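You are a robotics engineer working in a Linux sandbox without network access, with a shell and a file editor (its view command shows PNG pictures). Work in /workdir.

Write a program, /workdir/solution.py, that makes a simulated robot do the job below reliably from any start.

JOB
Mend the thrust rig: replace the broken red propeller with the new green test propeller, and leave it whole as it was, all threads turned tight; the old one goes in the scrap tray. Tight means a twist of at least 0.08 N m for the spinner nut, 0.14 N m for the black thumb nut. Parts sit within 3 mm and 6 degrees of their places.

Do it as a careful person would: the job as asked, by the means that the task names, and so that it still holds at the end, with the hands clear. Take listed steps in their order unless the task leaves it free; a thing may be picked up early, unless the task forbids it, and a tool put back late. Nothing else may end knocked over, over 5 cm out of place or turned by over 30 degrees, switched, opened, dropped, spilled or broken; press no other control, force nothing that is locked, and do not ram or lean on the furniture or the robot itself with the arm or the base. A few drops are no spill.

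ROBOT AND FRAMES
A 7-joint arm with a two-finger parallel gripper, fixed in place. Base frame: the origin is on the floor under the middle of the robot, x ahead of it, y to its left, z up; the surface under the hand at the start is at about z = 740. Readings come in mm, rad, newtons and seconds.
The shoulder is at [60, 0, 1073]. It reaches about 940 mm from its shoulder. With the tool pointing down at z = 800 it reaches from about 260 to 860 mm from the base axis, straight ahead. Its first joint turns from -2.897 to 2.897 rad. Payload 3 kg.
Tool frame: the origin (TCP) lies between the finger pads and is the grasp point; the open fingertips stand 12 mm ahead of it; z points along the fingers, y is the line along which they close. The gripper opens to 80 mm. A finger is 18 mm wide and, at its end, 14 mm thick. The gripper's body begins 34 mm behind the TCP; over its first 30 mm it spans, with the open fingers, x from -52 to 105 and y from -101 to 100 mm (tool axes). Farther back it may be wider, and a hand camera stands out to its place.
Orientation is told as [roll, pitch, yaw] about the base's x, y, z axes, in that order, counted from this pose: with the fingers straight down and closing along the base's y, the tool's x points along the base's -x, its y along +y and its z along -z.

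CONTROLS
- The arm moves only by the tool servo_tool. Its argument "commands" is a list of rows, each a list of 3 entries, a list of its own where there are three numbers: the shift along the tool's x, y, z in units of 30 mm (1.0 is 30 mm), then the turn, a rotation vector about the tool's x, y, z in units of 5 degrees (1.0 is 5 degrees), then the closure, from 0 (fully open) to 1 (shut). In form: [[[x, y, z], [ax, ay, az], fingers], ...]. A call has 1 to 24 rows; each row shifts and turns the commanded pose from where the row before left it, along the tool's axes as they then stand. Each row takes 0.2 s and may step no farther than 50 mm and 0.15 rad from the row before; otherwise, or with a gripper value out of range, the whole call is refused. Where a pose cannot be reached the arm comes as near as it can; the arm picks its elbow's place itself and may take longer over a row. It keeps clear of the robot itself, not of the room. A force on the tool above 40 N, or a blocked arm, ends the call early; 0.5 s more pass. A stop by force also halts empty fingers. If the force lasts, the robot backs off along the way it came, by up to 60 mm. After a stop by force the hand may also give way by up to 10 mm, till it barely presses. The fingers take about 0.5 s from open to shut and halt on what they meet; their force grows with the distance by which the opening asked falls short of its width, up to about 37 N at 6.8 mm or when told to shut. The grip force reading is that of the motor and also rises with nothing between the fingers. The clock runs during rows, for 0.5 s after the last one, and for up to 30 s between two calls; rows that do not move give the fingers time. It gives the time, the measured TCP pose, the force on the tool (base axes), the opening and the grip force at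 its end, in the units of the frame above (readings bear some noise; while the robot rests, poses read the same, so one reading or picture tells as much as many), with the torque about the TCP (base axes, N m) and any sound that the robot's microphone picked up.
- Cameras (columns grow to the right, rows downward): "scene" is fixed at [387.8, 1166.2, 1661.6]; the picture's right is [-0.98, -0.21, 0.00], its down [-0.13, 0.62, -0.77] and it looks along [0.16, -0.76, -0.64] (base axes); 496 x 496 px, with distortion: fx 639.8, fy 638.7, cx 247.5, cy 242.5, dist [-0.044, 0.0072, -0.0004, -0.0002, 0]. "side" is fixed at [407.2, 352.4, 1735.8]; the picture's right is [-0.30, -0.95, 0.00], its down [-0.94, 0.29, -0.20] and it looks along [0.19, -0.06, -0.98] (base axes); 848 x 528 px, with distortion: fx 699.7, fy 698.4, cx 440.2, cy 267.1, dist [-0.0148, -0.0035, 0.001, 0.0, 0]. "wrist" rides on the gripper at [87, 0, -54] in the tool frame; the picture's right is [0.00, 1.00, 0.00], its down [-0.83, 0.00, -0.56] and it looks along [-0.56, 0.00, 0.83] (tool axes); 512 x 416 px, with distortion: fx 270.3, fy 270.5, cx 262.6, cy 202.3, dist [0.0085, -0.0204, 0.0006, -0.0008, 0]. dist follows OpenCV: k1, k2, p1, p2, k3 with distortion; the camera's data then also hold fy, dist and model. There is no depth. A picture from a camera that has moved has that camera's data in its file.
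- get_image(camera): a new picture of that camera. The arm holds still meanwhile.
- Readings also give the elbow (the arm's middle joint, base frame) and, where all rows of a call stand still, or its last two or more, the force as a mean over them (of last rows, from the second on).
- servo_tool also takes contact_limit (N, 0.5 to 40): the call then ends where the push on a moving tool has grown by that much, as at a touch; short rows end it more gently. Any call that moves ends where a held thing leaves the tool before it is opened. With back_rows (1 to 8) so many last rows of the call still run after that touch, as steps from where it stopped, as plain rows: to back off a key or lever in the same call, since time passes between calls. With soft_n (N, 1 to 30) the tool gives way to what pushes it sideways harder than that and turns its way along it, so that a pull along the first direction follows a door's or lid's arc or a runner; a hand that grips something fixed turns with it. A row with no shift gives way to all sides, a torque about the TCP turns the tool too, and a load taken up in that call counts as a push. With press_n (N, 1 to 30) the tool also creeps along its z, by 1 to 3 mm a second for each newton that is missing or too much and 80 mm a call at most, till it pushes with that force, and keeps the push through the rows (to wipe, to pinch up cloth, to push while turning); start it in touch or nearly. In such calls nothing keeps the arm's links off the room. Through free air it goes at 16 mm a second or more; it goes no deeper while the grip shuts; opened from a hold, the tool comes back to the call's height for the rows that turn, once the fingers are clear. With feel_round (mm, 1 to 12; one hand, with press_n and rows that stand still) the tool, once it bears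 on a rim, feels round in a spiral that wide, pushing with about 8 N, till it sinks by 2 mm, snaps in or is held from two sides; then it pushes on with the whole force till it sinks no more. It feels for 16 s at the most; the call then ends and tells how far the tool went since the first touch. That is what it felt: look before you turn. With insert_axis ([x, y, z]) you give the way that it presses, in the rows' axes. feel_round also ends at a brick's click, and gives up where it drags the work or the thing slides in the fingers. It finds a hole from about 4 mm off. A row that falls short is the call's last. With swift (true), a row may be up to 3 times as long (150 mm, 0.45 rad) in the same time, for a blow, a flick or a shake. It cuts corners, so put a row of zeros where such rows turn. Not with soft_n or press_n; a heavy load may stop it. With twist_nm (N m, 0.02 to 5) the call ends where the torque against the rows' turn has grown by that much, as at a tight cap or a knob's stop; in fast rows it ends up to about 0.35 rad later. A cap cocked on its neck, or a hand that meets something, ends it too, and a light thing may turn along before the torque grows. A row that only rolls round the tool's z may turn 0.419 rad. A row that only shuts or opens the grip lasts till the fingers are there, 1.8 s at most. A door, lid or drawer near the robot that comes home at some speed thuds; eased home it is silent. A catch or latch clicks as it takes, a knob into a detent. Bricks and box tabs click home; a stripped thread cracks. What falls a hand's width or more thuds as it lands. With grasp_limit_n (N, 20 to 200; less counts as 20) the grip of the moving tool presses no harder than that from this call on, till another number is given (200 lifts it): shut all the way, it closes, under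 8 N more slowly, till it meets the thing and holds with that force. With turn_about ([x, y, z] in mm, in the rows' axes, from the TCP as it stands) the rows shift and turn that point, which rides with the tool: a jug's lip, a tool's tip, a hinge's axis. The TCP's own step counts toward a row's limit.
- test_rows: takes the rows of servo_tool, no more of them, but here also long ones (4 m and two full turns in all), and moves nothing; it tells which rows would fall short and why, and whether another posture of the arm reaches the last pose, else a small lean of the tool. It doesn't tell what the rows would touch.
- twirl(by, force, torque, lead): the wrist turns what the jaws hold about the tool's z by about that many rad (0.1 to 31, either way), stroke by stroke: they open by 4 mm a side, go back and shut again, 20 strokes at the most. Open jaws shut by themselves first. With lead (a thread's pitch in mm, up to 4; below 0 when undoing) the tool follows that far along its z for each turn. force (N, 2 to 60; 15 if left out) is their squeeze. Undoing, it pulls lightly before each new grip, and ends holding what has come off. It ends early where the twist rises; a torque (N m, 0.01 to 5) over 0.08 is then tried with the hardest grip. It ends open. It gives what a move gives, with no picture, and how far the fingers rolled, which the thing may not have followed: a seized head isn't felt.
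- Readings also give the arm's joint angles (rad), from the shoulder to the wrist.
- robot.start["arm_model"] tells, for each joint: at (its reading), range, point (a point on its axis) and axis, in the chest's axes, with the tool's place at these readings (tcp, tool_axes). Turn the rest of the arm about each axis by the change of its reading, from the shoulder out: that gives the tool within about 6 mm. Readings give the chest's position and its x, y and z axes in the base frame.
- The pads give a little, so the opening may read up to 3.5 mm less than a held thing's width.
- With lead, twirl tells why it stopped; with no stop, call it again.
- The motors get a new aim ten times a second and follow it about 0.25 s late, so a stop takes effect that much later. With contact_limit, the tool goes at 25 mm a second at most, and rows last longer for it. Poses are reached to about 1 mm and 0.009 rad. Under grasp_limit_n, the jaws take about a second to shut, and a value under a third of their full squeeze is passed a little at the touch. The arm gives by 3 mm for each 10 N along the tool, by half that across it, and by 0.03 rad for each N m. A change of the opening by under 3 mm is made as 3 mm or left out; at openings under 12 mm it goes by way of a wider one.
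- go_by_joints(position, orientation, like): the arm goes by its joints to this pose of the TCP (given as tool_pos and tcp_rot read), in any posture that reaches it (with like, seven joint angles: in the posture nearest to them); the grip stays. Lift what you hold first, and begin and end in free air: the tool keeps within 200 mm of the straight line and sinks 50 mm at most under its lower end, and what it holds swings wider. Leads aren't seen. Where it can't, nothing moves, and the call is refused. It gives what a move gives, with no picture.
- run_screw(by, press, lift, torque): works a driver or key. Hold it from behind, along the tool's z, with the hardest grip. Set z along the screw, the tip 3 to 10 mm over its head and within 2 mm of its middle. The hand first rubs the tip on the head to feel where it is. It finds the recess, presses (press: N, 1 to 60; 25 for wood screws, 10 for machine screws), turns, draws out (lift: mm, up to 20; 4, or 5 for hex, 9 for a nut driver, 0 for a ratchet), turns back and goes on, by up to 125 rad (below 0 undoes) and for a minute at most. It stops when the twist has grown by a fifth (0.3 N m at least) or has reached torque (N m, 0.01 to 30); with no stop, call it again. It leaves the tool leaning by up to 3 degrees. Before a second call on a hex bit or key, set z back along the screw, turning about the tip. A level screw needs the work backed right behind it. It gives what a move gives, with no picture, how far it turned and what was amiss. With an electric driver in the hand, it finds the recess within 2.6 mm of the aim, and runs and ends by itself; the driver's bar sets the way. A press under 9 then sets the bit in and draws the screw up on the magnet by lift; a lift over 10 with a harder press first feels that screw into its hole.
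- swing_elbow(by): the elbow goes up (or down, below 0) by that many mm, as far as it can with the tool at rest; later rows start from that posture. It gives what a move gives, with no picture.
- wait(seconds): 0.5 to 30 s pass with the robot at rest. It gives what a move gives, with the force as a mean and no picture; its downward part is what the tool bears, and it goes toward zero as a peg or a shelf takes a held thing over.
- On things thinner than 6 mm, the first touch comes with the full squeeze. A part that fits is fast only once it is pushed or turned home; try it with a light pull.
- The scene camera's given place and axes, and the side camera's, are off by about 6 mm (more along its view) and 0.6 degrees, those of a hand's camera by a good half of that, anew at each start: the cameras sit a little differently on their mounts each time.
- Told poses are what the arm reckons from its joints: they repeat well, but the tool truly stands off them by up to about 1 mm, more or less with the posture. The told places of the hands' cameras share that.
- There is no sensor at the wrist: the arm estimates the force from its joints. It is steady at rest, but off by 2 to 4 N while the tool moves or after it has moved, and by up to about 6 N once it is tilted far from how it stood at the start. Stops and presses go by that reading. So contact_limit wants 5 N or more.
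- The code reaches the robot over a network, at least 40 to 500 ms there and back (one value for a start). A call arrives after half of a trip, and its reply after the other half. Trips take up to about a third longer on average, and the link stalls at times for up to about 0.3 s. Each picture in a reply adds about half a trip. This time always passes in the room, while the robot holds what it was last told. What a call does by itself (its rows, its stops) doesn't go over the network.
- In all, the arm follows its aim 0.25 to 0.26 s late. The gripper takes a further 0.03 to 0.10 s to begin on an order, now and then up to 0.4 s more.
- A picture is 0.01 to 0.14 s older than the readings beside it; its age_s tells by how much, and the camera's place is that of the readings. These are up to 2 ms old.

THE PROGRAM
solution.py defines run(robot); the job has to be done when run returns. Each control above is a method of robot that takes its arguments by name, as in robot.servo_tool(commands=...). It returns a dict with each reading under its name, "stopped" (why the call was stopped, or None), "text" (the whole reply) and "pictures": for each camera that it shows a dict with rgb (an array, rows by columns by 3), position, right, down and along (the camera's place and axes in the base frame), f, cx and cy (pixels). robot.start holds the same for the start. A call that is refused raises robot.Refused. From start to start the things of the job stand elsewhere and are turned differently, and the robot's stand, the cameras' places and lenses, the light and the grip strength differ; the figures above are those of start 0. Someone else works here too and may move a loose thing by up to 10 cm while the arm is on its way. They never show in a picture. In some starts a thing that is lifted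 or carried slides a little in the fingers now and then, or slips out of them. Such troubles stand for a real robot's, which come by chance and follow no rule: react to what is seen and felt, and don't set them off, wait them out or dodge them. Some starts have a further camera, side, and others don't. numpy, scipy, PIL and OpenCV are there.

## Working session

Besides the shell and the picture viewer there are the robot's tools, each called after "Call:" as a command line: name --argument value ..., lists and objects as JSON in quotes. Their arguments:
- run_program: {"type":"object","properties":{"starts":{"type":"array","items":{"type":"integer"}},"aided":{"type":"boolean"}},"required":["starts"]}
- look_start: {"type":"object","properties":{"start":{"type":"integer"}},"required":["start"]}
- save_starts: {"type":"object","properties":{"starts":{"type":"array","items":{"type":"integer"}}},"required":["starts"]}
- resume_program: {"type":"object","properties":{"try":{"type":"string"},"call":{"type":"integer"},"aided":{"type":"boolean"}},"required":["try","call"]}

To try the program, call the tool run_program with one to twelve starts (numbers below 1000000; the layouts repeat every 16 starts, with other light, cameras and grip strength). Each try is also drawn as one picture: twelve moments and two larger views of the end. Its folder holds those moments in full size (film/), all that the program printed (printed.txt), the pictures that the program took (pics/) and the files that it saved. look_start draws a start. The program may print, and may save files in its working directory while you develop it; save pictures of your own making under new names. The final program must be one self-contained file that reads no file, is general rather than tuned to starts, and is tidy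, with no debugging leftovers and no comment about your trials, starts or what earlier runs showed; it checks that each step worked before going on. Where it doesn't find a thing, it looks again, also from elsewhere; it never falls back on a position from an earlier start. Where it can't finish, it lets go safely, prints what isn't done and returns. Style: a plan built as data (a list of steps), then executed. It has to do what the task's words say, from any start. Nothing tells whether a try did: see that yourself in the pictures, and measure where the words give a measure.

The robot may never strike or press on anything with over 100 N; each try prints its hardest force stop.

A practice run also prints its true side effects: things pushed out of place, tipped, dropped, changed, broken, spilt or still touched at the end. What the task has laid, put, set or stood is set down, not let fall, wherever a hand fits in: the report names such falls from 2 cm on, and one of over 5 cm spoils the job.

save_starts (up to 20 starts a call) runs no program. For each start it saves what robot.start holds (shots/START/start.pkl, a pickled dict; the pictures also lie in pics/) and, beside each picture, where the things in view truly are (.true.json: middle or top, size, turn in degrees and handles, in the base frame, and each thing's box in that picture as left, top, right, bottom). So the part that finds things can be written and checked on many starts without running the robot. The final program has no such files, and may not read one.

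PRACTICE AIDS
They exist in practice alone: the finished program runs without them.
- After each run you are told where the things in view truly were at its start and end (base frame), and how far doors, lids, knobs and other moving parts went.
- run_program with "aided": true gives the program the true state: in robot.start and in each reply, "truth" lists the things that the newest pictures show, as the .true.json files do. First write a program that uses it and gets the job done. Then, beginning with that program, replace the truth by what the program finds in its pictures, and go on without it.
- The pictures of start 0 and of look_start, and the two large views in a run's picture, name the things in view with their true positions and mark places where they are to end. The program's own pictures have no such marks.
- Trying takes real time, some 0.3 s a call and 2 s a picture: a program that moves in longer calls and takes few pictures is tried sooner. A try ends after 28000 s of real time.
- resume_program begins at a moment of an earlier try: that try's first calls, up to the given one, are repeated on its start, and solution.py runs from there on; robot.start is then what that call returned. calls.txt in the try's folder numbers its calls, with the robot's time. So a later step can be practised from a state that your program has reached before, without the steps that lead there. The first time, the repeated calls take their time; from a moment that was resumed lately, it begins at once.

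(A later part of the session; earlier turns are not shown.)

```bash
cd /workdir && cat src/a_head.py src/b_see.py
```

```text
"""Mend the thrust rig: swap the broken red propeller for the green one.

The job is the list PLAN at the end of this file. Lengths are in mm, angles in
rad, places in the base frame. Heights of parts count from the bench top.
"""
from dataclasses import dataclass

import cv2
import numpy as np
from scipy import ndimage
from scipy.spatial.transform import Rotation

UP = np.array([0.0, 0.0, 1.0])
NO_TILT = np.zeros(3)

# The rig, as built.
BENCH = 740.0                      # first guess; a touch on the guard sets it right
GUARD_SEAT = 99.0                  # the guard's underside on its posts
GUARD_THICK, GUARD_TALL = 5.0, 22.0
GUARD_RINGS = ((66.0, 70.0), (40.0, 44.0))
BAR_HALF, SPOKE_HALF = 8.0, 2.7
POST_SPAN, STUD_TOP = 82.0, 113.5
HUB_SEAT, HUB_TALL, HUB_WIDE = 66.0, 9.3, 14.0
SHAFT_TOP = 81.7
PLATE_HALF, PLATE_TOP = (105.0, 75.0), 6.0
PEG_SEAT = 18.0
TRAY_SIZE, TRAY_FLOOR, TRAY_RIM = (170.0, 110.0), 4.0, 30.0
PITCH = 0.8

# The hand.
TIP = 12.0                         # fingertips ahead of the TCP
BODY = (-52.0, 105.0, 101.0, 34.0)  # back, front, half width, distance behind the TCP
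LIGHT, WRENCH, FIRM = 20, 36, 200  # grip limits: to run a nut down, to pull it up, to carry


class Trouble(Exception):
    """Something went wrong that a step may try again."""


class GiveUp(Exception):
    """The job cannot go on."""


def turn(vector):
    return Rotation.from_rotvec(vector).as_matrix()


def spin(angle):
    return turn(UP * angle)


def heading(angle):
    return np.array([np.cos(angle), np.sin(angle), 0.0])


def at_height(place, z):
    return np.array([place[0], place[1], z], float)


def apart(a, b):
    return float(np.hypot(a[0] - b[0], a[1] - b[1]))


def nearest_angle(angle, to, period=2 * np.pi):
    return angle + period * np.round((to - angle) / period)


# ---------------------------------------------------------------- pictures

def camera_pose(picture):
    return np.array(picture['position'], float), np.array([picture[key] for key in ('right', 'down', 'along')], float).T


class View:
    """A picture with its camera. `mount` corrects the camera's told place, axes and focal length."""

    def __init__(self, picture, mount=None, tool=None):
        self.picture, self.tool = picture, tool
        self.rgb = np.asarray(picture['rgb'], np.float32)
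        self.middle = np.array([picture['cx'], picture['cy']], float)
        self.dist = np.array(picture.get('dist', np.zeros(5)), float)
        self.correct(np.zeros(7) if mount is None else mount)
        self.last_row = self.rgb.shape[0] - 2
        if tool is not None:
            self.last_row = self.project(tool[0] + tool[1] @ [9.0, 0.0, TIP])[1] - 10

    def correct(self, mount):
        told = self.picture
        eye, axes = camera_pose(told)
        self.eye, self.axes = eye + axes @ mount[:3], axes @ turn(mount[3:6])
        self.focal = np.array([told['f'], told.get('fy', told['f'])]) * (1 + mount[6])
        return self

    def project(self, points):
        seen = (np.asarray(points, float) - self.eye) @ self.axes
        x, y = (np.clip(seen[..., i] / np.maximum(seen[..., 2], 1e-3), -1.5, 1.5) for i in (0, 1))
        k1, k2, p1, p2, k3 = self.dist
        rr = x * x + y * y
        gain = 1 + rr * (k1 + rr * (k2 + rr * k3))
        bent = [x * gain + 2 * p1 * x * y + p2 * (rr + 2 * x * x),
                y * gain + 2 * p2 * x * y + p1 * (rr + 2 * y * y)]
        return np.stack(bent, -1) * self.focal + self.middle

    def sample(self, pixels):
        pixels = pixels.astype(np.float32)
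        return cv2.remap(self.rgb, pixels[..., 0], pixels[..., 1], cv2.INTER_LINEAR)

    def shows(self, pixels, past_fingers=False):
        last = self.rgb.shape[0] - 2 if past_fingers else self.last_row
        x, y = pixels[..., 0], pixels[..., 1]
        return (x > 1) & (x < self.rgb.shape[1] - 2) & (y > 1) & (y < last)


class Chart:
    """A view redrawn from straight above, true to scale on the level plane through `centre`."""

    def __init__(self, view, centre, half, step, past_fingers=False):
        self.step = step
        ticks = np.arange(-half, half + step / 2, step)
        x, y = np.meshgrid(centre[0] + ticks, centre[1] + ticks)
        self.points = np.stack([x, y, np.full_like(x, centre[2])], -1)
        pixels = view.project(self.points)
        self.rgb = view.sample(pixels)
        self.known = view.shows(pixels, past_fingers)

    def offsets(self, reach):
        ticks = np.arange(-round(reach / self.step), round(reach / self.step) + 1) * self.step
        return np.meshgrid(ticks, ticks)

    def mean(self, values, kernel, least=0.5):
        """The mean of `values` under `kernel` at each place; 0 where too little of it is in view."""
        kernel = kernel.astype(np.float32) / kernel.sum()
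        seen, total = (cv2.filter2D(layer.astype(np.float32), -1, kernel, borderType=cv2.BORDER_CONSTANT)
                       for layer in (self.known, values * self.known))
        return np.where(seen > least, total / np.maximum(seen, 1e-3), 0.0)

    def peak(self, score):
        best = np.unravel_index(np.argmax(score), score.shape)
        top = ndimage.label(score >= 0.95 * score[best])[0]
        return self.points[top == top[best]].mean(0), float(score[best])

    def blobs(self, mask, bridge=0.0, skip=False):
        """The patches of `mask` as (points, share of bare wood round them, not counting `skip`)."""
        mask = mask & self.known
        reach = int(round(bridge / self.step))
        joined = ndimage.binary_dilation(mask, iterations=reach) if reach else mask
        labels, _ = ndimage.label(joined, np.ones((3, 3)))
        wood, rim, skip = wooden(self), int(np.ceil(12 / self.step)), np.broadcast_to(skip, mask.shape)
        found = []
        for number, box in enumerate(ndimage.find_objects(labels), 1):
            box = tuple(slice(max(part.start - rim, 0), part.stop + rim) for part in box)
            own = labels[box] == number
            if (own & mask[box]).sum() * self.step ** 2 >= 25:
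                away = ndimage.distance_transform_edt(~own) * self.step
                band = (away > 5) & (away <= 12) & ~skip[box]
                found.append((self.points[box][own & mask[box]], wood[box][band].sum() / max(band.sum(), 1)))
        return found


def channels(rgb):
    return rgb[..., 0], rgb[..., 1], rgb[..., 2]


def yellowness(rgb):
    r, g, b = channels(rgb)
    return (np.minimum(r, g) - b) / (np.maximum(r, g) + 20)


def greenness(rgb):
    r, g, b = channels(rgb)
    return (g - np.maximum(r, b)) / (g + 20)


def redness(rgb):
    r, g, b = channels(rgb)
    return (r - np.maximum(g, b) - np.abs(g - b)) / (r + 20)


def warmth(rgb):
    r, _, b = channels(rgb)
    return (r - b) / (r + 10)


def wood_tone(chart):
    """The warmth and the brightness of the bench top in this chart."""
    r, g, b = channels(chart.rgb)
    warm = warmth(chart.rgb)
    likely = chart.known & (warm > 0.2) & (warm < 0.6) & (g > b) & (r >= g) & (r > 50)
    if not likely.any():
        return 0.4, 150.0
    return float(np.median(warm[likely])), float(np.median(r[likely]))


def wooden(chart):
    tone, _ = wood_tone(chart)
    r, g, b = channels(chart.rgb)
    warm, hue = warmth(chart.rgb), (g - b) / np.maximum(r - b, 1)
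    return chart.known & (warm > 0.5 * tone) & (warm < tone + 0.22) & (hue > 0.25) & (hue < 1.0)


def greyish(chart):
    return (warmth(chart.rgb) < 0.5 * wood_tone(chart)[0]) & (greenness(chart.rgb) < 0.12)


@dataclass
class Sighting:
    place: np.ndarray
    yaw: float = 0.0
    score: float = 1.0
    length: float = 0.0
    width: float = 0.0


def spread(points, score=1.0):
    """The middle, the long axis and the extent of a patch."""
    middle = points.mean(0)
    off = points[:, :2] - middle[:2]
    minor, major = np.linalg.eigh(off.T @ off)[1].T
    return Sighting(middle, float(np.arctan2(major[1], major[0])), score, np.ptp(off @ major), np.ptp(off @ minor))


def find_guard(view, centre, half):
    """The guard's rings on the plane of `centre`; the yaw is that of its bar."""
    chart = Chart(view, centre, half + 90, 2.0, past_fingers=True)
    ink = np.clip((yellowness(chart.rgb) - 0.3) / 0.3, 0, 1)
    radius = np.hypot(*chart.offsets(84))
    rings = [chart.mean(ink, (radius > low - 1) & (radius < high + 1), 0.7) for low, high in GUARD_RINGS]
    gaps = ((radius > 50) & (radius < 60)) | ((radius > 76) & (radius < 84)) | ((radius > 26) & (radius < 34))
    place, score = chart.peak(np.minimum(*rings) - chart.mean(ink, gaps))
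    if score < 0.2:
        return None
    off = chart.points - place
    near = (np.hypot(off[..., 0], off[..., 1]) < 62) & (np.hypot(off[..., 0], off[..., 1]) > 24) & chart.known
    angles = np.radians(np.arange(0, 180, 2))
    bars = [ink[near][np.abs(off[near] @ heading(angle + np.pi / 2)) < BAR_HALF].sum() for angle in angles]
    return Sighting(place, float(angles[np.argmax(bars)]), score)


def find_tray(view, centre, half, rig):
    """A grey oblong of the tray's size with wood round it, not the rig's plate."""
    chart = Chart(view, centre, half + 120, 4.0)
    grey, wood = greyish(chart), wooden(chart)
    dark = chart.rgb.max(-1) < 0.28 * wood_tone(chart)[1]
    allowed = np.hypot(*(chart.points - rig)[..., :2].transpose(2, 0, 1)) > 140
    x, y = chart.offsets(124)
    best = None
    for yaw in np.radians(np.arange(0, 180, 4)):
        beyond = np.maximum(np.abs(x * np.cos(yaw) + y * np.sin(yaw)) - TRAY_SIZE[0] / 2,
                            np.abs(y * np.cos(yaw) - x * np.sin(yaw)) - TRAY_SIZE[1] / 2)
        inside = chart.mean(grey & ~dark, beyond < -20, 0.8) * chart.mean(grey, (beyond >= -20) & (beyond < 0), 0.8)
        place, score = chart.peak(inside * chart.mean(wood, (beyond > 2) & (beyond < 22), 0.7) * allowed)
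        if score > 0.45 and (best is None or score > best.score):
            best = Sighting(place, float(yaw), score)
    return best


def find_propeller(view, centre, half, colour, length, on_wood=True):
    """A long, thin patch of the propeller's colour."""
    chart = Chart(view, centre, half + 70, max(half / 250, 0.7))
    found = [spread(points, wood) for points, wood in chart.blobs(colour(chart.rgb) > 0.15, bridge=7)]
    found = [one for one in found if 0.75 < one.length / length < 1.3 and one.width < 36
             and (one.score > 0.55 or not on_wood)]
    return min(found, key=lambda one: abs(one.length / length - 1) - one.score, default=None)


def find_hole(view, centre, half=6.0):
    """The dark bore in the top of a hub or nut, on the plane of `centre`."""
    chart = Chart(view, centre, half + 7, 0.2, past_fingers=True)
    light = np.log(chart.rgb[..., 1] + 15)
    radius = np.hypot(*chart.offsets(5))
    rise = chart.mean(light, (radius > 3.0) & (radius < 4.6)) - chart.mean(light, (radius > 1.3) & (radius < 2.4))
    rise[np.hypot(*(chart.points - centre)[..., :2].transpose(2, 0, 1)) > half] = 0
    place, score = chart.peak(rise)
    return Sighting(place, score=score) if score > 0.2 else None


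def find_nuts(view, centre, half, black, rig):
    """Thumb nuts (black) or the spinner's dome (bright grey) on the wood, also hard by the rig's plate."""
    chart = Chart(view, centre, half + 20, max(half / 300, 0.5))
    rays = chart.points - view.eye
    on_plane = view.eye + rays * (rig.place[2] - GUARD_SEAT + PLATE_TOP / 2 - view.eye[2]) / rays[..., 2:]
    plate = (np.abs((on_plane - rig.place) @ spin(rig.yaw))[..., :2] < np.add(PLATE_HALF, 1.5)).all(-1)
    brightest, level = chart.rgb.max(-1), chart.rgb.max(-1) / wood_tone(chart)[1]
    mask = greyish(chart) & ~plate & (chart.rgb[..., 2] - chart.rgb[..., 1] < 0.2 * brightest + 6)
    if black:
        mask = ndimage.binary_opening(mask & (level < 0.5), np.hypot(*chart.offsets(3)) <= 3)
    else:
        mask &= level > 0.4
    narrowest, widest, longest = (13, 27, 40) if black else (4.2, 22, 28)
    found = [spread(points, wood) for points, wood in chart.blobs(mask, skip=plate)]
    return [one for one in found if one.score > 0.6 and narrowest < one.width < widest and 7 < one.length < longest]


# ---------------------------------------------------------------- fitting the guard's outline

def guard_outline():
    """Points on the guard's upper edges and their outward normals, in its own frame."""
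    points, normals = [], []
    for ring in GUARD_RINGS:
        angles = np.radians(np.arange(2, 360, 5))
        angles = angles[(np.abs(np.sin(angles)) * ring[0] > 13) & (np.abs(np.cos(angles)) * ring[0] > 6)]
        for radius, side in zip(ring, (-1, 1)):
            points += [heading(angle) * radius for angle in angles]
            normals += [heading(angle) * side for angle in angles]
    for sx, sy in ((1, 1), (1, -1), (-1, 1), (-1, -1)):
        for along in (26, 30, 34, 48, 52, 56, 60):
            points += [(sx * along, sy * BAR_HALF, 0), (sx * SPOKE_HALF, sy * along, 0)]
            normals += [(0, sy, 0), (sx, 0, 0)]
    return np.array(points, float) + UP * GUARD_THICK, np.array(normals, float)


def silhouette(view, place, axes, outline):
    """Where the outline shows in the picture, and the picture's direction out of the guard there."""
    points, normals = outline[0] @ axes.T + place, outline[1] @ axes.T
    wall_shows = np.sum((view.eye - points) * normals, 1) > 0
    points = points - np.outer(wall_shows * (GUARD_THICK - 0.4), axes[:, 2])
    pixels = view.project(points)
    run = view.project(points + np.cross(axes[:, 2], normals)) - pixels
    out = run[:, ::-1] * [1, -1] / (np.linalg.norm(run, axis=1)[:, None] + 1e-9)
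    return pixels, out * np.sign(np.sum(out * (view.project(points + normals) - pixels), 1))[:, None]


def yellow_edges(view, pixels, out, reach):
    """Along each direction, the place within `reach` pixels where yellow gives way to the background."""
    steps = np.arange(-reach - 3, reach + 3.01, 0.25)
    lines = pixels[:, None] + out[:, None] * steps[:, None]
    colours = view.sample(lines)
    ink, offsets, each = yellowness(colours), steps[12:-12], np.arange(len(pixels))
    fall = (ink[:, 8:-16] - ink[:, 16:-8]) * (ink[:, 4:-20] > 0.5) * (ink[:, 20:-4] < 0.42)
    best = np.argmax(fall * (1 - 0.3 * (offsets / reach) ** 2), 1)
    across = colours[each[:, None], best[:, None] + np.arange(2, 23)]
    profile = np.einsum('ijk,ik->ij', across, across[:, 0] - across[:, -1])
    inner, outer = profile[:, :3].mean(1, keepdims=True), profile[:, -3:].mean(1, keepdims=True)
    covered = np.clip((profile - outer) / (inner - outer + 1e-6), 0, 1).sum(1)
    found = pixels + out * (offsets[best] + (covered - 10.5) / 4)[:, None]
    return found, (fall[each, best] > 0.1) & view.shows(lines, past_fingers=True).all(1)


def fit_guard(arrange, guess, spreads, reaches=(22, 14, 8, 4, 2, 2)):
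    """Adjust the numbers `guess` till the outline lies on the yellow edges.

    arrange(numbers) gives (view, place, axes) for each picture. Returns the
    numbers and, for each picture, the share of the outline that matches.
    """
    outline, numbers = guard_outline(), np.array(guess, float)
    for reach in reaches:
        seen = []
        for view, place, axes in arrange(numbers):
            pixels, out = silhouette(view, place, axes, outline)
            seen.append((*yellow_edges(view, pixels, out, reach), out))

        def misses(trial):
            return [np.sum((found - silhouette(*scene, outline)[0]) * out, 1)[good]
                    for scene, (found, good, out) in zip(arrange(trial), seen)]

        for _ in range(2):
            miss = np.concatenate(misses(numbers))
            slope = np.array([np.concatenate(misses(numbers + nudge)) - miss
                              for nudge in np.diag(spreads) * 1e-3]).T * 1e3
            weighed = slope.T / (1 + (6 * miss / reach) ** 2)
            numbers -= spreads * np.linalg.solve(weighed @ slope + np.eye(len(numbers)),
                                                 weighed @ miss + (numbers - guess) / spreads)
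    return numbers, [np.sum(np.abs(miss) < 1) / len(outline[0]) for miss in misses(numbers)]


def calibrate(views, rough):
    """The hand camera's mount and the guard's place, from pictures of the guard all round."""
    def arrange(numbers):
        place = at_height(numbers, rough.place[2])
        return [(view.correct(numbers[3:]), place, spin(numbers[2])) for view in views]

    guess = np.r_[rough.place[:2], rough.yaw, np.zeros(7)]
    spreads = np.array([20, 20, 0.2, 4, 4, 4, 0.008, 0.008, 0.008, 0.003])
    numbers, shares = fit_guard(arrange, guess, spreads)
    return numbers[3:], Sighting(at_height(numbers, rough.place[2]), numbers[2], float(np.median(shares)))


def locate_guard(view, place, axes, give, rock):
    """The guard's place and axes near the given ones: `give` mm along x, y, z and `rock` rad about them."""
    def arrange(numbers):
        return [(view, place + numbers[:3], turn(numbers[3:]) @ axes)]

    numbers, shares = fit_guard(arrange, np.zeros(6), np.r_[give, rock].astype(float))
    return (*arrange(numbers)[0][1:], shares[0])
```

```bash
cd /workdir && cat src/c_arm.py && cat dev/build.sh dev/trace.py dev/ed.py
```

```text
# ---------------------------------------------------------------- the arm

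HAND_DOWN = np.diag([-1.0, 1.0, -1.0])
TWIST_RANGE = (-1.85, 3.45)        # the hand's yaw less the arm's bearing, as the wrist allows
STROKE = TWIST_RANGE[1] - TWIST_RANGE[0]


def orientation(yaw, tilt=NO_TILT):
    return turn(tilt) @ spin(yaw) @ HAND_DOWN


def yaw_and_tilt(axes, near):
    side = np.cross(-UP, axes[:, 2])
    tilt = side * np.arcsin(np.linalg.norm(side)) / max(np.linalg.norm(side), 1e-9)
    level = turn(-tilt) @ axes @ HAND_DOWN
    return float(nearest_angle(np.arctan2(level[1, 0], level[0, 0]), near)), tilt


def from_body(place, yaw, point):
    """The level distance of `point` from the body of a hand that stands at `place`."""
    back, front, half, _ = BODY
    x, y, _ = orientation(yaw).T @ (point - place)
    return np.hypot(max(back - x, x - front, 0), max(abs(y) - half, 0))


class Arm:
    """Moves in the base frame. A pose is a place, a yaw and a small tilt (a rotation vector)."""

    def __init__(self, robot):
        self.robot, self.now = robot, robot.start
        joints = np.array(robot.start['arm_model']['point'], float)
        self.shoulder = np.array(robot.start['chest position'], float) + joints[1]
        self.span = np.linalg.norm(joints[3] - joints[1]) + np.linalg.norm(joints[5] - joints[3]) - 3
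        self.closure = float(np.clip(1 - self.opening / 80, 0, 1))
        self.mount = np.zeros(7)
        eye, axes = camera_pose(robot.start['pictures']['wrist'])
        self.seen_by_camera = axes.T @ (self.place - eye), axes.T @ self.axes
        self.sync()

    @property
    def place(self):
        return np.array(self.now['tool_pos'], float)

    @property
    def axes(self):
        return Rotation.from_euler('xyz', self.now['tcp_rot']).as_matrix() @ HAND_DOWN

    @property
    def opening(self):
        return self.now['opening']

    def measured(self):
        joints = self.now['joint angles']
        return (self.place, *yaw_and_tilt(self.axes, joints[0] - joints[6]))

    def sync(self):
        self.aim, self.yaw, self.tilt = self.measured()

    def call(self, control, **arguments):
        try:
            reply = getattr(self.robot, control)(**arguments)
        except self.robot.Refused as refusal:
            self.sync()
            raise Trouble(f'{control} was refused: {refusal}')
        if 'tool_pos' in reply:
            self.now = reply
        return reply

    def look(self, camera='wrist'):
        picture = self.call('get_image', camera=camera)['pictures'][camera]
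        if camera != 'wrist':
            return View(picture)
        eye, axes = camera_pose(picture)
        return View(picture, self.mount, (eye + axes @ self.seen_by_camera[0], axes @ self.seen_by_camera[1]))

    def bearing(self, place):
        return float(np.arctan2(place[1] - self.shoulder[1], place[0] - self.shoulder[0]))

    def lean(self, place):
        """The least outward tilt of the hand that brings `place` within reach."""
        out = heading(self.bearing(place))
        for angle in np.radians(np.arange(0, 25, 0.25)):
            tilt = np.cross(out, UP) * angle
            if np.linalg.norm(place + turn(tilt) @ (207 * UP - 88 * out) - self.shoulder) <= self.span:
                break
        return tilt

    def row(self, place, yaw, tilt):
        before = orientation(self.yaw, self.tilt)
        shift = before.T @ (place - self.aim)
        swing = Rotation.from_matrix(before.T @ orientation(yaw, tilt)).as_rotvec()
        self.aim, self.yaw, self.tilt = place, yaw, tilt
        return [(shift / 30).tolist(), (swing / np.radians(5)).tolist(), self.closure]

    def path(self, place, yaw=None, tilt=None, step=45.0, sweep=0.14):
        """Rows in a straight line; a long way is eased at both ends."""
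        start = self.aim, self.yaw, self.tilt
        way = (place - self.aim, 0.0 if yaw is None else yaw - self.yaw, NO_TILT if tilt is None else tilt - self.tilt)
        rows = max(np.linalg.norm(way[0]) / step, (abs(way[1]) + np.linalg.norm(way[2])) / sweep, 1)
        eased = step > 20 and rows > 1
        shares = np.linspace(0, 1, int(np.ceil(rows * 1.5 + 1 if eased else rows)) + 1)[1:]
        if eased:
            shares = shares ** 2 * (3 - 2 * shares)
        return [self.row(*(first + share * part for first, part in zip(start, way))) for share in shares]

    def roll(self, yaw, rise=0.0, sweep=0.41):
        """Rows that turn the hand about its own axis."""
        return self.path(self.aim + turn(self.tilt) @ UP * rise, yaw, step=1.0, sweep=sweep)

    def rest(self, rows=1):
        return [[[0, 0, 0], [0, 0, 0], self.closure]] * rows

    def jaws(self, width):
        self.closure = float(np.clip(1 - width / 80, 0, 1))
        return self.rest()

    def send(self, rows, **options):
        """Run the rows; returns why they were stopped, if they were."""
        for first in range(0, len(rows), 24):
            stopped = self.call('servo_tool', commands=rows[first:first + 24], **options)['stopped']
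            if stopped:
                self.sync()
                return stopped
        return None

    def run(self, rows, **options):
        stopped = self.send(rows, **options)
        if stopped:
            raise Trouble(stopped)

    def creep(self, place, yaw=None, tilt=None, limit=12):
        """Go slowly where something could be in the way."""
        self.run(self.path(place, yaw, tilt, step=5.0) + self.rest(), contact_limit=limit)

    def settle(self, place, yaw, tilt, within=0.3, tries=4):
        """Close the last millimetre to a pose in free air.

        The arm ignores small steps and overshoots the way it came, so each try
        backs off and comes in again by the same way, aimed against the last miss.
        """
        back = UP * 2.6 + heading(self.bearing(place) + np.pi / 2) * 1.5
        for _ in range(tries):
            at, at_yaw, at_tilt = self.measured()
            miss = place - at
            if (np.linalg.norm(miss * [1, 1, 0.5]) < within and abs(yaw - at_yaw) < within / 40
                    and np.linalg.norm(tilt - at_tilt) < within / 30):
                return
            if np.linalg.norm(miss) > 4:
                raise Trouble('the hand does not get to its place')
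            aim = self.aim + miss
            self.run(self.path(aim + back, self.yaw + yaw - at_yaw, self.tilt + tilt - at_tilt) + self.rest()
                     + self.path(aim) + self.rest())

    def close_in(self, place, yaw, tilt):
        self.sync()
        self.creep(place, yaw, tilt)
        self.settle(place, yaw, tilt)

    def touch(self, floor, limit=5):
        """Go down till the hand bears on something; returns its height there, or None at `floor`."""
        for _ in range(6):
            reach = min(self.aim[2] - floor, 19.0)
            if reach < 0.2:
                return None
            self.send(self.path(self.aim - UP * reach, step=0.8), contact_limit=limit)
            height = self.place[2]
            self.send(self.path(self.aim - UP * 1.6) + self.rest())
            if height - self.place[2] < 0.7:
                height = self.place[2]
                self.send(self.path(self.aim + UP * 1.2))
                return height
        return None

    def grip(self, force):
        self.run(self.jaws(0) + self.rest(), grasp_limit_n=force)
        return self.opening


#!/bin/bash
cd /workdir; cat src/a_head.py src/b_see.py src/c_arm.py src/d_job.py > solution.py
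[ "$1" = clean ] || cat dev/trace.py $2 >> solution.py
python -m py_compile solution.py && wc -l solution.py


# ================= dev tracing (not part of the final program)
import pickle as _pk, sys as _sys, traceback as _tb
np.set_printoptions(precision=2, suppress=True, linewidth=250)
_LOG = open('log.txt', 'w', buffering=1)
_N = [0, 0]
def _log(*a): print(*a, file=_LOG)
_call = Arm.call
def _who():
    f = _sys._getframe(2); names = []
    while f and f.f_code.co_name not in ('attempt', '_attempt2'):
        n = f.f_code.co_name
        if n not in ('send', 'run', 'wrapped', '<lambda>'): names.append(n)
        f = f.f_back
    return '<'.join(names[:3])
def _traced(self, control, **k):
    r = _call(self, control, **k); _N[0] += 1
    if control == 'get_image':
        _N[1] += 1; name = 'v%03d' % _N[1]
        pic = dict(r['pictures'][k['camera']]); cv2.imwrite(name + '.png', np.asarray(pic.pop('rgb'))[:, :, ::-1])
        _pk.dump(dict(pic=pic, p=self.place, R=self.axes, mount=self.mount, cam=k['camera'], truth=r.get('truth')), open(name + '.pkl', 'wb'))
        T = [(t['name'].replace('propeller', 'p')[:9], t['centre'], t['yaw'], t.get('tilt')) for t in (r.get('truth') or []) if 'centre' in t and 'leaflet' not in t['name'] and apart(t['centre'], self.place) < 95]
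        _log('%4d %6.1f %s %s %s' % (_N[0], self.now['t'], name, _who(), k['camera']), str(T).replace('.0', '') if T else '')
    else:
        p, yaw, tilt = self.measured(); extra = [l[:110] for l in r['text'].split('\n') if l.startswith(('stopped', 'sound', 'heard', 'fingers')) or 'short' in l or 'microphone' in l]
        _log('%4d %6.1f %s' % (_N[0], r['t'], _who()), ' '.join('%s=%.3g' % (a[:5], b) for a, b in k.items() if a != 'commands'), p.round(1), 'y%.2f' % yaw, np.degrees(tilt[:2]).round(1), 'F', np.array(r.get('mean force', r['force'])).round(1), 'Tz %.2f' % r['torque'][2], 'op', r['opening'], 'g', r['gripper_force'], ' | '.join(extra))
    return r
Arm.call = _traced
def _wrap(owner, name):
    f = owner[name] if isinstance(owner, dict) else getattr(owner, name)
    def wrapped(*a, **k):
        out = f(*a, **k); _log('            =', name, str(out).replace('array', '').replace('\n', '').replace('np.float64', '')[:260]); return out
    owner.__setitem__(name, wrapped) if isinstance(owner, dict) else setattr(owner, name, wrapped)
for _n in ('find_guard', 'find_tray', 'find_propeller', 'find_hole', 'find_nuts', 'calibrate', 'locate_guard'): _wrap(globals(), _n)
for _n in ('feel_top', 'free_spot', 'locate_hub', 'blades_on_shaft', 'comes_free', 'turn_nut'): _wrap(Job, _n)
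_wrap(Arm, 'touch')
def _snap(owner, name, before, after):
    f = getattr(owner, name)
    def wrapped(self, *a, **k):
        arm = getattr(self, 'arm', self)
        if before: arm.look()
        out = f(self, *a, **k)
        if after: arm.look()
        return out
    setattr(owner, name, wrapped)
_snap(Job, 'lift', 1, 1); _snap(Job, 'let_go', 1, 1); _snap(Arm, 'close_in', 0, 1); _snap(Job, 'recover', 1, 0)
_attempt = attempt
def _attempt2(job, title, *a):
    _log('#### %s t=%.0f' % (title, job.arm.now['t']))
    _pk.dump({k: v for k, v in job.__dict__.items() if k != 'arm'} | dict(mount=job.arm.mount, call=_N[0]), open('state_%s.pkl' % title.replace(' ', '_'), 'wb')) if False else None
    return _attempt(job, title, *a)
attempt = _attempt2
_print = print
def print(*a, **k):
    if 'file' not in k: _print('!!!!', *a, file=_LOG)
    _print(*a, **k)
_run = run
def run(robot):
    _log([(t['name'], t.get('centre'), t['size'], t['yaw']) for t in robot.start.get('truth', []) if 'leaflet' in t['name'] or 'tray' in t['name']])
    try: _run(robot)
    except Exception:
        _log(_tb.format_exc()); raise
class Ed:
    def __init__(s,f): s.f=f; s.s=open(f).read()
    def __call__(s,a,b):
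        assert s.s.count(a)==1,(s.s.count(a),a)
        s.s=s.s.replace(a,b); open(s.f,'w').write(s.s)
    def between(s,a,b,new):
        assert s.s.count(a)==1,(s.s.count(a),a)
        i=s.s.index(a); j=s.s.index(b,i+len(a)); s.s=s.s[:i]+new+s.s[j:]; open(s.f,'w').write(s.s)
A=Ed('/workdir/src/a_head.py');B=Ed('/workdir/src/b_see.py');C=Ed('/workdir/src/c_arm.py');D=Ed('/workdir/src/d_job.py');T=Ed('/workdir/dev/trace.py')
```

```bash
cd /workdir && wc src/*.py && sed -n 1,420p src/d_job.py
```

```text
   67   268  1804 src/a_head.py
  319  2017 15244 src/b_see.py
  178   844  7384 src/c_arm.py
  831  4616 40478 src/d_job.py
 1395  7745 64910 total
# ---------------------------------------------------------------- the job

@dataclass
class Part:
    name: str
    wide: float                    # between the jaws
    tall: float
    grip: float                    # height of the TCP over its foot
    seat: float                    # height of its foot on the rig
    reach: float                   # its radius, with the fingers round it
    along: float = 0.0             # its place along the guard's bar
    tight: float = 0.0             # the twist asked for, N m
    lead_in: float = 0.0           # height over its seat at which it rests on the bare thread
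    colour: object = None
    length: float = 0.0
    on_rig: bool = True
    place: np.ndarray = None       # its foot, where last seen or put
    home: np.ndarray = None        # its foot on the rig
    spot: np.ndarray = None        # the place on the bench that is kept for it
    rise: float = 0.0              # how far a nut stands over its seat
    in_hand: np.ndarray = None     # its foot in the hand's frame
    lean: np.ndarray = None        # the hand's tilt, at yaw 0, with which it stands upright

    @property
    def at_home(self):
        """On the rig, or lying loose where it belongs."""
        return self.on_rig or apart(self.place, self.home) < 8


def rig_parts():
    thumb = dict(wide=20.0, tall=12.0, grip=13.5, seat=GUARD_SEAT + GUARD_THICK, reach=26, tight=0.14, lead_in=5.0)
    blades = dict(wide=HUB_WIDE, tall=HUB_TALL, grip=13.7, seat=HUB_SEAT, reach=65)
    parts = [Part('near thumb nut', along=-POST_SPAN, **thumb),
             Part('far thumb nut', along=POST_SPAN, **thumb),
             Part('guard', wide=17.5, tall=GUARD_TALL, grip=19.0, seat=GUARD_SEAT, reach=92),
             Part('spinner nut', wide=15.0, tall=21.0, grip=13.5, seat=75.8, reach=26, tight=0.08, lead_in=5.0),
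             Part('red propeller', colour=redness, length=104, **blades),
             Part('green propeller', colour=greenness, length=127, on_rig=False, **blades)]
    return {part.name: part for part in parts}


class Job:
    CLEAR = 165.0                  # height of the TCP at which the hand clears the rig
    CONE = 0.45                    # half of a stroke that swings the leaning hand round a nut

    def __init__(self, robot):
        self.arm = Arm(robot)
        self.cameras = [name for name in ('side', 'scene') if name in robot.start['pictures']]
        self.parts = rig_parts()
        self.guard = self.parts['guard']
        self.bench = BENCH
        self.rig = self.tray = self.held = self.grid = self.bare = None
        self.blade_yaw = None

    # ------------------------------------------------------------ getting about

    def level(self, place, height):
        return at_height(place, self.bench + height)

    def rise(self):
        """Straight up, clear of the rig."""
        arm = self.arm
        if arm.place[2] < self.bench + self.CLEAR - 3:
            arm.run(arm.path(self.level(arm.aim, self.CLEAR), step=25))

    def travel(self, place, yaw, tilt=None):
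        """Up, across, and slowly down to `place`."""
        arm = self.arm
        self.rise()
        arm.sync()
        over = at_height(place, max(place[2], self.bench + self.CLEAR))
        tilt = max(arm.lean(place), arm.lean(over), key=np.linalg.norm) if tilt is None else tilt
        rows = arm.roll(yaw) if abs(yaw - arm.yaw) > 1.5 and self.can_turn(arm.aim, yaw) and not self.held else []
        arm.run(rows + arm.path(over, yaw, tilt) + arm.rest())
        self.check_hold()
        if place[2] < over[2]:
            arm.creep(place)

    def carry(self, place, yaw, tilt):
        """Take the held part to over `place`, no higher than things require, so that a fall would be short."""
        arm, rows = self.arm, []
        arm.sync()
        start, first_yaw, first_tilt = arm.aim, arm.yaw, arm.tilt
        shares = np.linspace(0, 1, int(apart(start, place) / 14) + 2)
        inward = apart(place, self.rig.place) < apart(start, self.rig.place)
        swings = shares ** 4 if inward else 1 - (1 - shares) ** 4
        way = [(start + (place - start) * share, first_yaw + (yaw - first_yaw) * swing,
                first_tilt + (tilt - first_tilt) * swing) for share, swing in zip(shares, swings)]
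        heights = [self.clear_height(*pose) for pose in way]
        for (point, *axes), height in zip(way[1:], np.maximum(heights[:-1], heights[1:])):
            if abs(self.bench + height - arm.aim[2]) > 2:
                rows += arm.path(self.level(arm.aim, height), step=20)
            rows += arm.path(self.level(point, height), *axes, step=20)
        arm.run(rows + arm.rest())
        self.check_hold()

    def can_turn(self, place, yaw):
        return TWIST_RANGE[0] <= yaw - self.arm.bearing(place) <= TWIST_RANGE[1]

    def obstacles(self):
        """The tall parts of the rig as upright cylinders: middle, radius, height."""
        rig = self.rig
        posts = [(rig.place + heading(rig.yaw) * along, 11, 116) for along in (-POST_SPAN, POST_SPAN)]
        middle = ((70, 104), (24, 121)) if self.guard.on_rig else ((66, 76), (9, 97))
        return posts + [(rig.place, *size) for size in middle]

    def hand_gap(self, place, yaw):
        """The room between the rig and the hand's body when the fingers are down at `place`."""
        return min(from_body(place, yaw, middle) - radius for middle, radius, _ in self.obstacles())

    def clear_height(self, place, yaw, tilt):
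        """The least height of the TCP at which the hand and the held part pass over all that is there."""
        part = self.held
        margin = 7 + 0.35 * part.tall
        heights = [part.grip + margin + (3 if self.room(part, place) > part.reach + 6 else TRAY_RIM)]
        for middle, radius, top in self.obstacles():
            if apart(place, middle) < radius + part.reach + 6:
                heights.append(top + margin + part.grip)
            elif from_body(place, yaw, middle) < radius + 8:
                heights.append(top + 8 - BODY[3] + BODY[2] * np.linalg.norm(tilt))
        return max(heights)

    def best_yaw(self, place, yaw, period, also=0.0):
        """Of the yaws `period` apart, the one that keeps clear of the rig and has the camera on the robot's side."""
        bearing = self.arm.bearing(place)
        choices = nearest_angle(yaw, bearing, period) + period * np.arange(-12, 13)
        choices = [one for one in choices if self.can_turn(place, one) and self.can_turn(place, one + also)]
        return max(choices, key=lambda one: min(self.hand_gap(place, one), self.hand_gap(place, one + also), 20)
                   - 2 * abs(one + also / 2 - bearing - 0.3))

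    def look_at(self, place, height, yaw=None):
        """A picture from the hand, with `place` well in front of the fingers."""
        yaw = self.arm.bearing(place) if yaw is None else yaw
        self.travel(self.level(place - heading(yaw) * height / 7, height), yaw)
        return self.arm.look()

    def lookouts(self):
        """Pictures from high over the bench, beginning near the rig."""
        arm = self.arm
        first = arm.bearing(self.rig.place if self.rig else arm.place)
        for radius, aside in ((480, 0), (480, -0.55), (480, 0.55), (620, 0), (620, -0.5), (380, -1.1), (380, 1.1)):
            self.travel(self.level(arm.shoulder + heading(first + aside) * radius, 310), first + aside)
            yield arm.look()

    def search(self, name, find, height, last=None):
        """Find a thing: where it was, else with the room's cameras, else from all over the bench."""
        def hints():
            if last is not None:
                yield last
            middle = self.level(self.rig.place if self.rig else self.arm.place, height)
            for camera in self.cameras:
                yield getattr(find(self.arm.look(camera), middle, 600), 'place', None)
            for view in self.lookouts():
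                ahead = self.arm.place + heading(self.arm.yaw) * 60
                yield getattr(find(view, self.level(ahead, height), 350), 'place', None)

        for hint in hints():
            for _ in range(3):
                if hint is None or apart(hint, self.arm.shoulder) > 880:
                    break
                seen = find(self.look_at(hint, 190 + max(height - 40, 0)), self.level(hint, height), 130)
                if seen is not None and apart(seen.place, hint) < 30:
                    return seen
                hint = getattr(seen, 'place', None)
        raise Trouble(f'the {name} is not to be seen')

    # ------------------------------------------------------------ holding and letting go

    def shut_on(self, part, force=FIRM):
        if abs(self.arm.grip(force) - part.wide) > 3.5:
            raise Trouble(f'the jaws did not get the {part.name}')

    def check_hold(self):
        part = self.held
        if part and abs(self.arm.opening - part.wide) > 4:
            self.note_left(part)
            raise Trouble(f'the {part.name} slipped from the fingers')

    def note_left(self, part):
        part.place, self.held = self.level(self.arm.place, 0), None

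    def lift(self, part, foot, by):
        """Draw a gripped part straight up, off whatever its foot stands on."""
        arm = self.arm
        _, yaw, tilt = arm.measured()
        part.in_hand, part.lean = arm.axes.T @ (foot - arm.place) * [1, 0, 1], spin(-yaw) @ tilt
        if arm.send(arm.path(arm.aim + UP * by, step=2.0), contact_limit=11 if part.tight else 18):
            if abs(arm.opening - part.wide) < 4:
                raise Trouble(f'the {part.name} sticks')
        self.held, part.on_rig = part, False
        self.check_hold()

    def let_go(self, part):
        arm = self.arm
        arm.run(arm.jaws(part.wide + 14) + arm.rest())
        self.held = None
        arm.sync()
        arm.creep(arm.aim + UP * (part.tall + 14))

    def lower_onto(self, part, place, yaw):
        """Bring the held part, upright, down till it stands on the surface at `place`."""
        arm = self.arm
        tilt = spin(yaw) @ part.lean
        pose = place - orientation(yaw, tilt) @ part.in_hand
        self.carry(pose, yaw, max(tilt, arm.lean(pose), key=np.linalg.norm))
        if arm.aim[2] > pose[2] + 18:
            arm.creep(pose + UP * 14)
        height = arm.touch(place[2] + TIP - 3)
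        self.check_hold()
        if height is None or height > pose[2] + 4 + 0.35 * part.tall:
            self.bare &= self.distance(place) > 20
            raise Trouble(f'the {part.name} did not come to stand')

    def recover(self):
        """After a trouble: keep what is safely held, leave all else, and get clear."""
        arm = self.arm
        arm.sync()
        if self.held and abs(arm.opening - self.held.wide) > 4:
            self.note_left(self.held)
        if self.held:
            arm.send(arm.path(arm.aim + UP * 20, step=5.0), contact_limit=20)
        else:
            arm.send(arm.jaws(max(arm.opening + 8, 30)) + arm.rest())
            if arm.place[2] < self.bench + self.CLEAR:
                arm.send(arm.path(self.level(arm.aim, self.CLEAR), step=5.0), contact_limit=20)

    def stand_down(self):
        """Put down whatever is held, on a free spot or else right below, and take the hand up."""
        for last_resort in (False, False, True):
            try:
                self.recover()
                if self.held and last_resort:
                    self.arm.send(self.arm.path(self.level(self.arm.aim, TIP), step=5.0), contact_limit=6)
                    self.let_go(self.held)
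                elif self.held:
                    self.set_aside(self.held)
                return self.rise()
            except Trouble as trouble:
                print(f'standing down: {trouble}')

    # ------------------------------------------------------------ the rig and the bench

    def find_rig(self):
        self.arm.run(self.arm.jaws(80))
        self.rig = self.search('rig', find_guard, GUARD_SEAT + 3)

    def measure_rig(self):
        """Feel the guard's height, then find its place and the camera's mount from four sides."""
        arm, rough = self.arm, self.rig
        bearing = arm.bearing(rough.place)
        views = [self.look_at(rough.place - heading(bearing) * 60, 260)]
        for quarter in range(4):
            self.travel(self.level(rough.place, 175), bearing - 1.5 + quarter * np.pi / 2)
            views.append(arm.look())
        rough.place = self.level(rough.place, GUARD_SEAT)
        rough = calibrate(views, rough)[1]
        if rough.score < 0.35:
            self.rig = None
            self.find_rig()
            raise Trouble('the guard does not show clearly')
        yaw = nearest_angle(rough.yaw + np.pi / 2, bearing + 0.8, np.pi)
        arm.run(arm.jaws(0))
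        top = self.feel_top(rough.place + UP * GUARD_TALL, yaw)
        arm.run(arm.jaws(80))
        self.bench = top - GUARD_SEAT - GUARD_TALL
        rough.place = self.level(rough.place, GUARD_SEAT)
        arm.mount, self.rig = calibrate(views, rough)
        self.rig.yaw = nearest_angle(self.rig.yaw, bearing, np.pi)
        for part in self.parts.values():
            part.home = self.level(self.rig.place + heading(self.rig.yaw) * part.along, part.seat)
            part.place = part.home

    def feel_top(self, top, yaw):
        """The height of a flat top near `top`, felt with the shut fingers."""
        arm = self.arm
        self.travel(top + UP * (TIP + 9), yaw)
        height = arm.touch(top[2] + TIP - 8)
        tilt = np.linalg.norm(arm.tilt)
        self.rise()
        if height is None:
            raise Trouble('the fingers felt nothing where they should')
        return height - TIP - (9 * tilt if tilt > 0.02 else 0)

    def survey_bench(self):
        """Find the spare parts, chart the bare wood before the rig and keep a spot on it for each part."""
        rig, green = self.rig, self.parts['green propeller']
        away = nearest_angle(rig.yaw + np.pi / 2, self.arm.bearing(rig.place), np.pi)
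        self.bare = False
        for along in (100, -180):
            view = self.look_at(rig.place + heading(rig.yaw) * along - heading(away) * 240, 320, away)
            self.bare = self.bare | self.chart_wood(view)[0]
        green.place = self.search(green.name, self.finder(green), PEG_SEAT + 5).place
        self.bare &= ((self.grid - rig.place) @ heading(away) < 0) & (self.distance(green.place) > 50)
        self.seek_tray()
        for part in sorted(self.parts.values(), key=lambda one: -one.reach):
            if not part.colour:
                part.spot = self.free_spot(part)

    def seek_tray(self):
        self.tray = self.search('scrap tray', lambda view, centre, half: find_tray(view, centre, half, self.rig.place),
                                TRAY_RIM - 8, self.tray and self.tray.place)
        return self.tray

    def chart_wood(self, view):
        """Which cells of the bench's grid show bare wood, and which show at all."""
        chart = Chart(view, self.level(self.rig.place, 0), 520, 4.0)
        self.grid = chart.points
        wood = ndimage.binary_closing(wooden(chart) & (chart.rgb[..., 0] > 0.45 * wood_tone(chart)[1]))
        return wood, ndimage.binary_erosion(chart.known, iterations=2)

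    def check_spot(self, part):
        """Take whatever has come to lie near the part's spot off the chart of bare wood."""
        wood, known = self.chart_wood(self.look_at(part.spot, 220))
        for other in self.parts.values():
            if not other.on_rig:
                known &= self.distance(other.place) > other.reach
        self.bare &= wood | ~known | (self.distance(part.spot) > part.reach + 30)

    def distance(self, place):
        return np.hypot(self.grid[..., 0] - place[0], self.grid[..., 1] - place[1])

    def room(self, part, place):
        """How far the bare wood reaches round `place`, up to the other loose parts."""
        gaps = [apart(place, other.place) - other.reach + 10 for other in self.parts.values()
                if other is not part and not other.on_rig]
        return min([self.distance(place)[~self.bare].min()] + gaps)

    def free_spot(self, part):
        """Bare wood in easy reach, clear of the rig, of the edges and of the other parts and their spots."""
        spare = ndimage.distance_transform_edt(self.bare) * 4.0 - part.reach
        for other in self.parts.values():
            taken = other.spot if other.on_rig else other.place
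            if other is not part and taken is not None:
                spare = np.minimum(spare, self.distance(taken) - other.reach - part.reach)
        reach, away = self.distance(self.arm.shoulder), self.distance(self.rig.place)
        worth = np.minimum(spare, 40) + 3 * np.minimum(spare - 12, 0) - 0.1 * away
        worth[(reach < 370) | (reach > 730) | (away < (190 if part is self.guard else 215)) | (spare < 0)] = -np.inf
        if not np.isfinite(worth.max()):
            raise Trouble(f'there is no room for the {part.name}')
        return self.grid[np.unravel_index(np.argmax(worth), worth.shape)]

    def set_aside(self, part):
        """Stand the part on its spot, or on another if something has come to lie there."""
        self.hold(part)
        if part.spot is None or self.room(part, part.spot) < part.reach + 4:
            part.spot = self.free_spot(part)
        yaw = self.arm.yaw
        if not self.can_turn(part.spot, yaw) or self.hand_gap(part.spot, yaw) < 15:
            yaw = self.arm.bearing(part.spot)
        self.lower_onto(part, part.spot, yaw)
        self.note_left(part)
        self.let_go(part)

    # ------------------------------------------------------------ picking parts up

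    def finder(self, part):
        if part is self.guard:
            return find_guard
        if part.colour:
            return lambda view, centre, half: find_propeller(view, centre, half, part.colour, part.length,
                                                             on_wood=part.colour is greenness)
        others = [other.place for other in self.parts.values() if other is not part and not other.on_rig]

        def find(view, centre, half):
            found = [one for one in find_nuts(view, centre, half, 'thumb' in part.name, self.rig)
                     if all(apart(one.place, other) > 12 for other in others)]
            return min(found, key=lambda one: apart(one.place, part.place if half > 200 else centre), default=None)
        return find

    def hold(self, part):
        """Have the part in hand, wherever it lies by now."""
        if self.held is part:
            self.check_hold()
        elif part is self.guard:
            self.pick_guard()
        elif part.colour:
            self.pick_propeller(part)
        elif part.at_home:
            self.unscrew(part)
        else:
            self.grab_nut(part)

    def miss(self, part, what):
        """A loose part that is not where it belongs after all has to be sought on the bench."""
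        if not part.on_rig:
            part.place = self.free_spot(part)
        return Trouble(f'the {part.name} {what}')

    def seek(self, part, height):
        seen = self.search(part.name, self.finder(part), height, part.place)
        part.place = self.level(seen.place, 0)
        return seen

    def come_close(self, part, seen, yaw, over):
        """Stand `over` the bench above a loose part, and see that it is still there."""
        again = self.finder(part)(self.look_at(seen.place, over, yaw), seen.place, 40)
        if again is None or apart(again.place, seen.place) > 7:
            raise Trouble(f'the {part.name} is not where it was seen')
        return again

    def grab_nut(self, nut):
        """One grip, with the hand turned and leant to suit a nut that may lie close to other things."""
        arm = self.arm
        self.seek(nut, nut.tall * 0.65)
        foot, gap = nut.place, nut.wide + 16

        def worth(yaw):
            fingers = [self.room(nut, foot + heading(yaw + np.pi / 2) * side * (gap / 2 + 7)) for side in (1, -1)]
            return min(self.hand_gap(foot, yaw), 20) + min(*fingers, 14) - abs(yaw - arm.bearing(foot))

        yaw = max(arm.bearing(foot) + np.arange(*TWIST_RANGE, 0.1), key=worth)
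        tilt = arm.lean(foot) if self.hand_gap(foot, yaw) > 10 else np.cross(heading(yaw), UP) * 0.25
        pose = foot + UP * 6 + turn(tilt) @ UP * (nut.grip - 6 + 9 * np.linalg.norm(tilt))
        arm.run(arm.jaws(gap))
        self.travel(pose, yaw, tilt)
        self.shut_on(nut)
        self.lift(nut, foot, 8)

    def centre_nut(self, nut):
        """Two grips at right angles bring a nut on open wood onto the hand's axis."""
```

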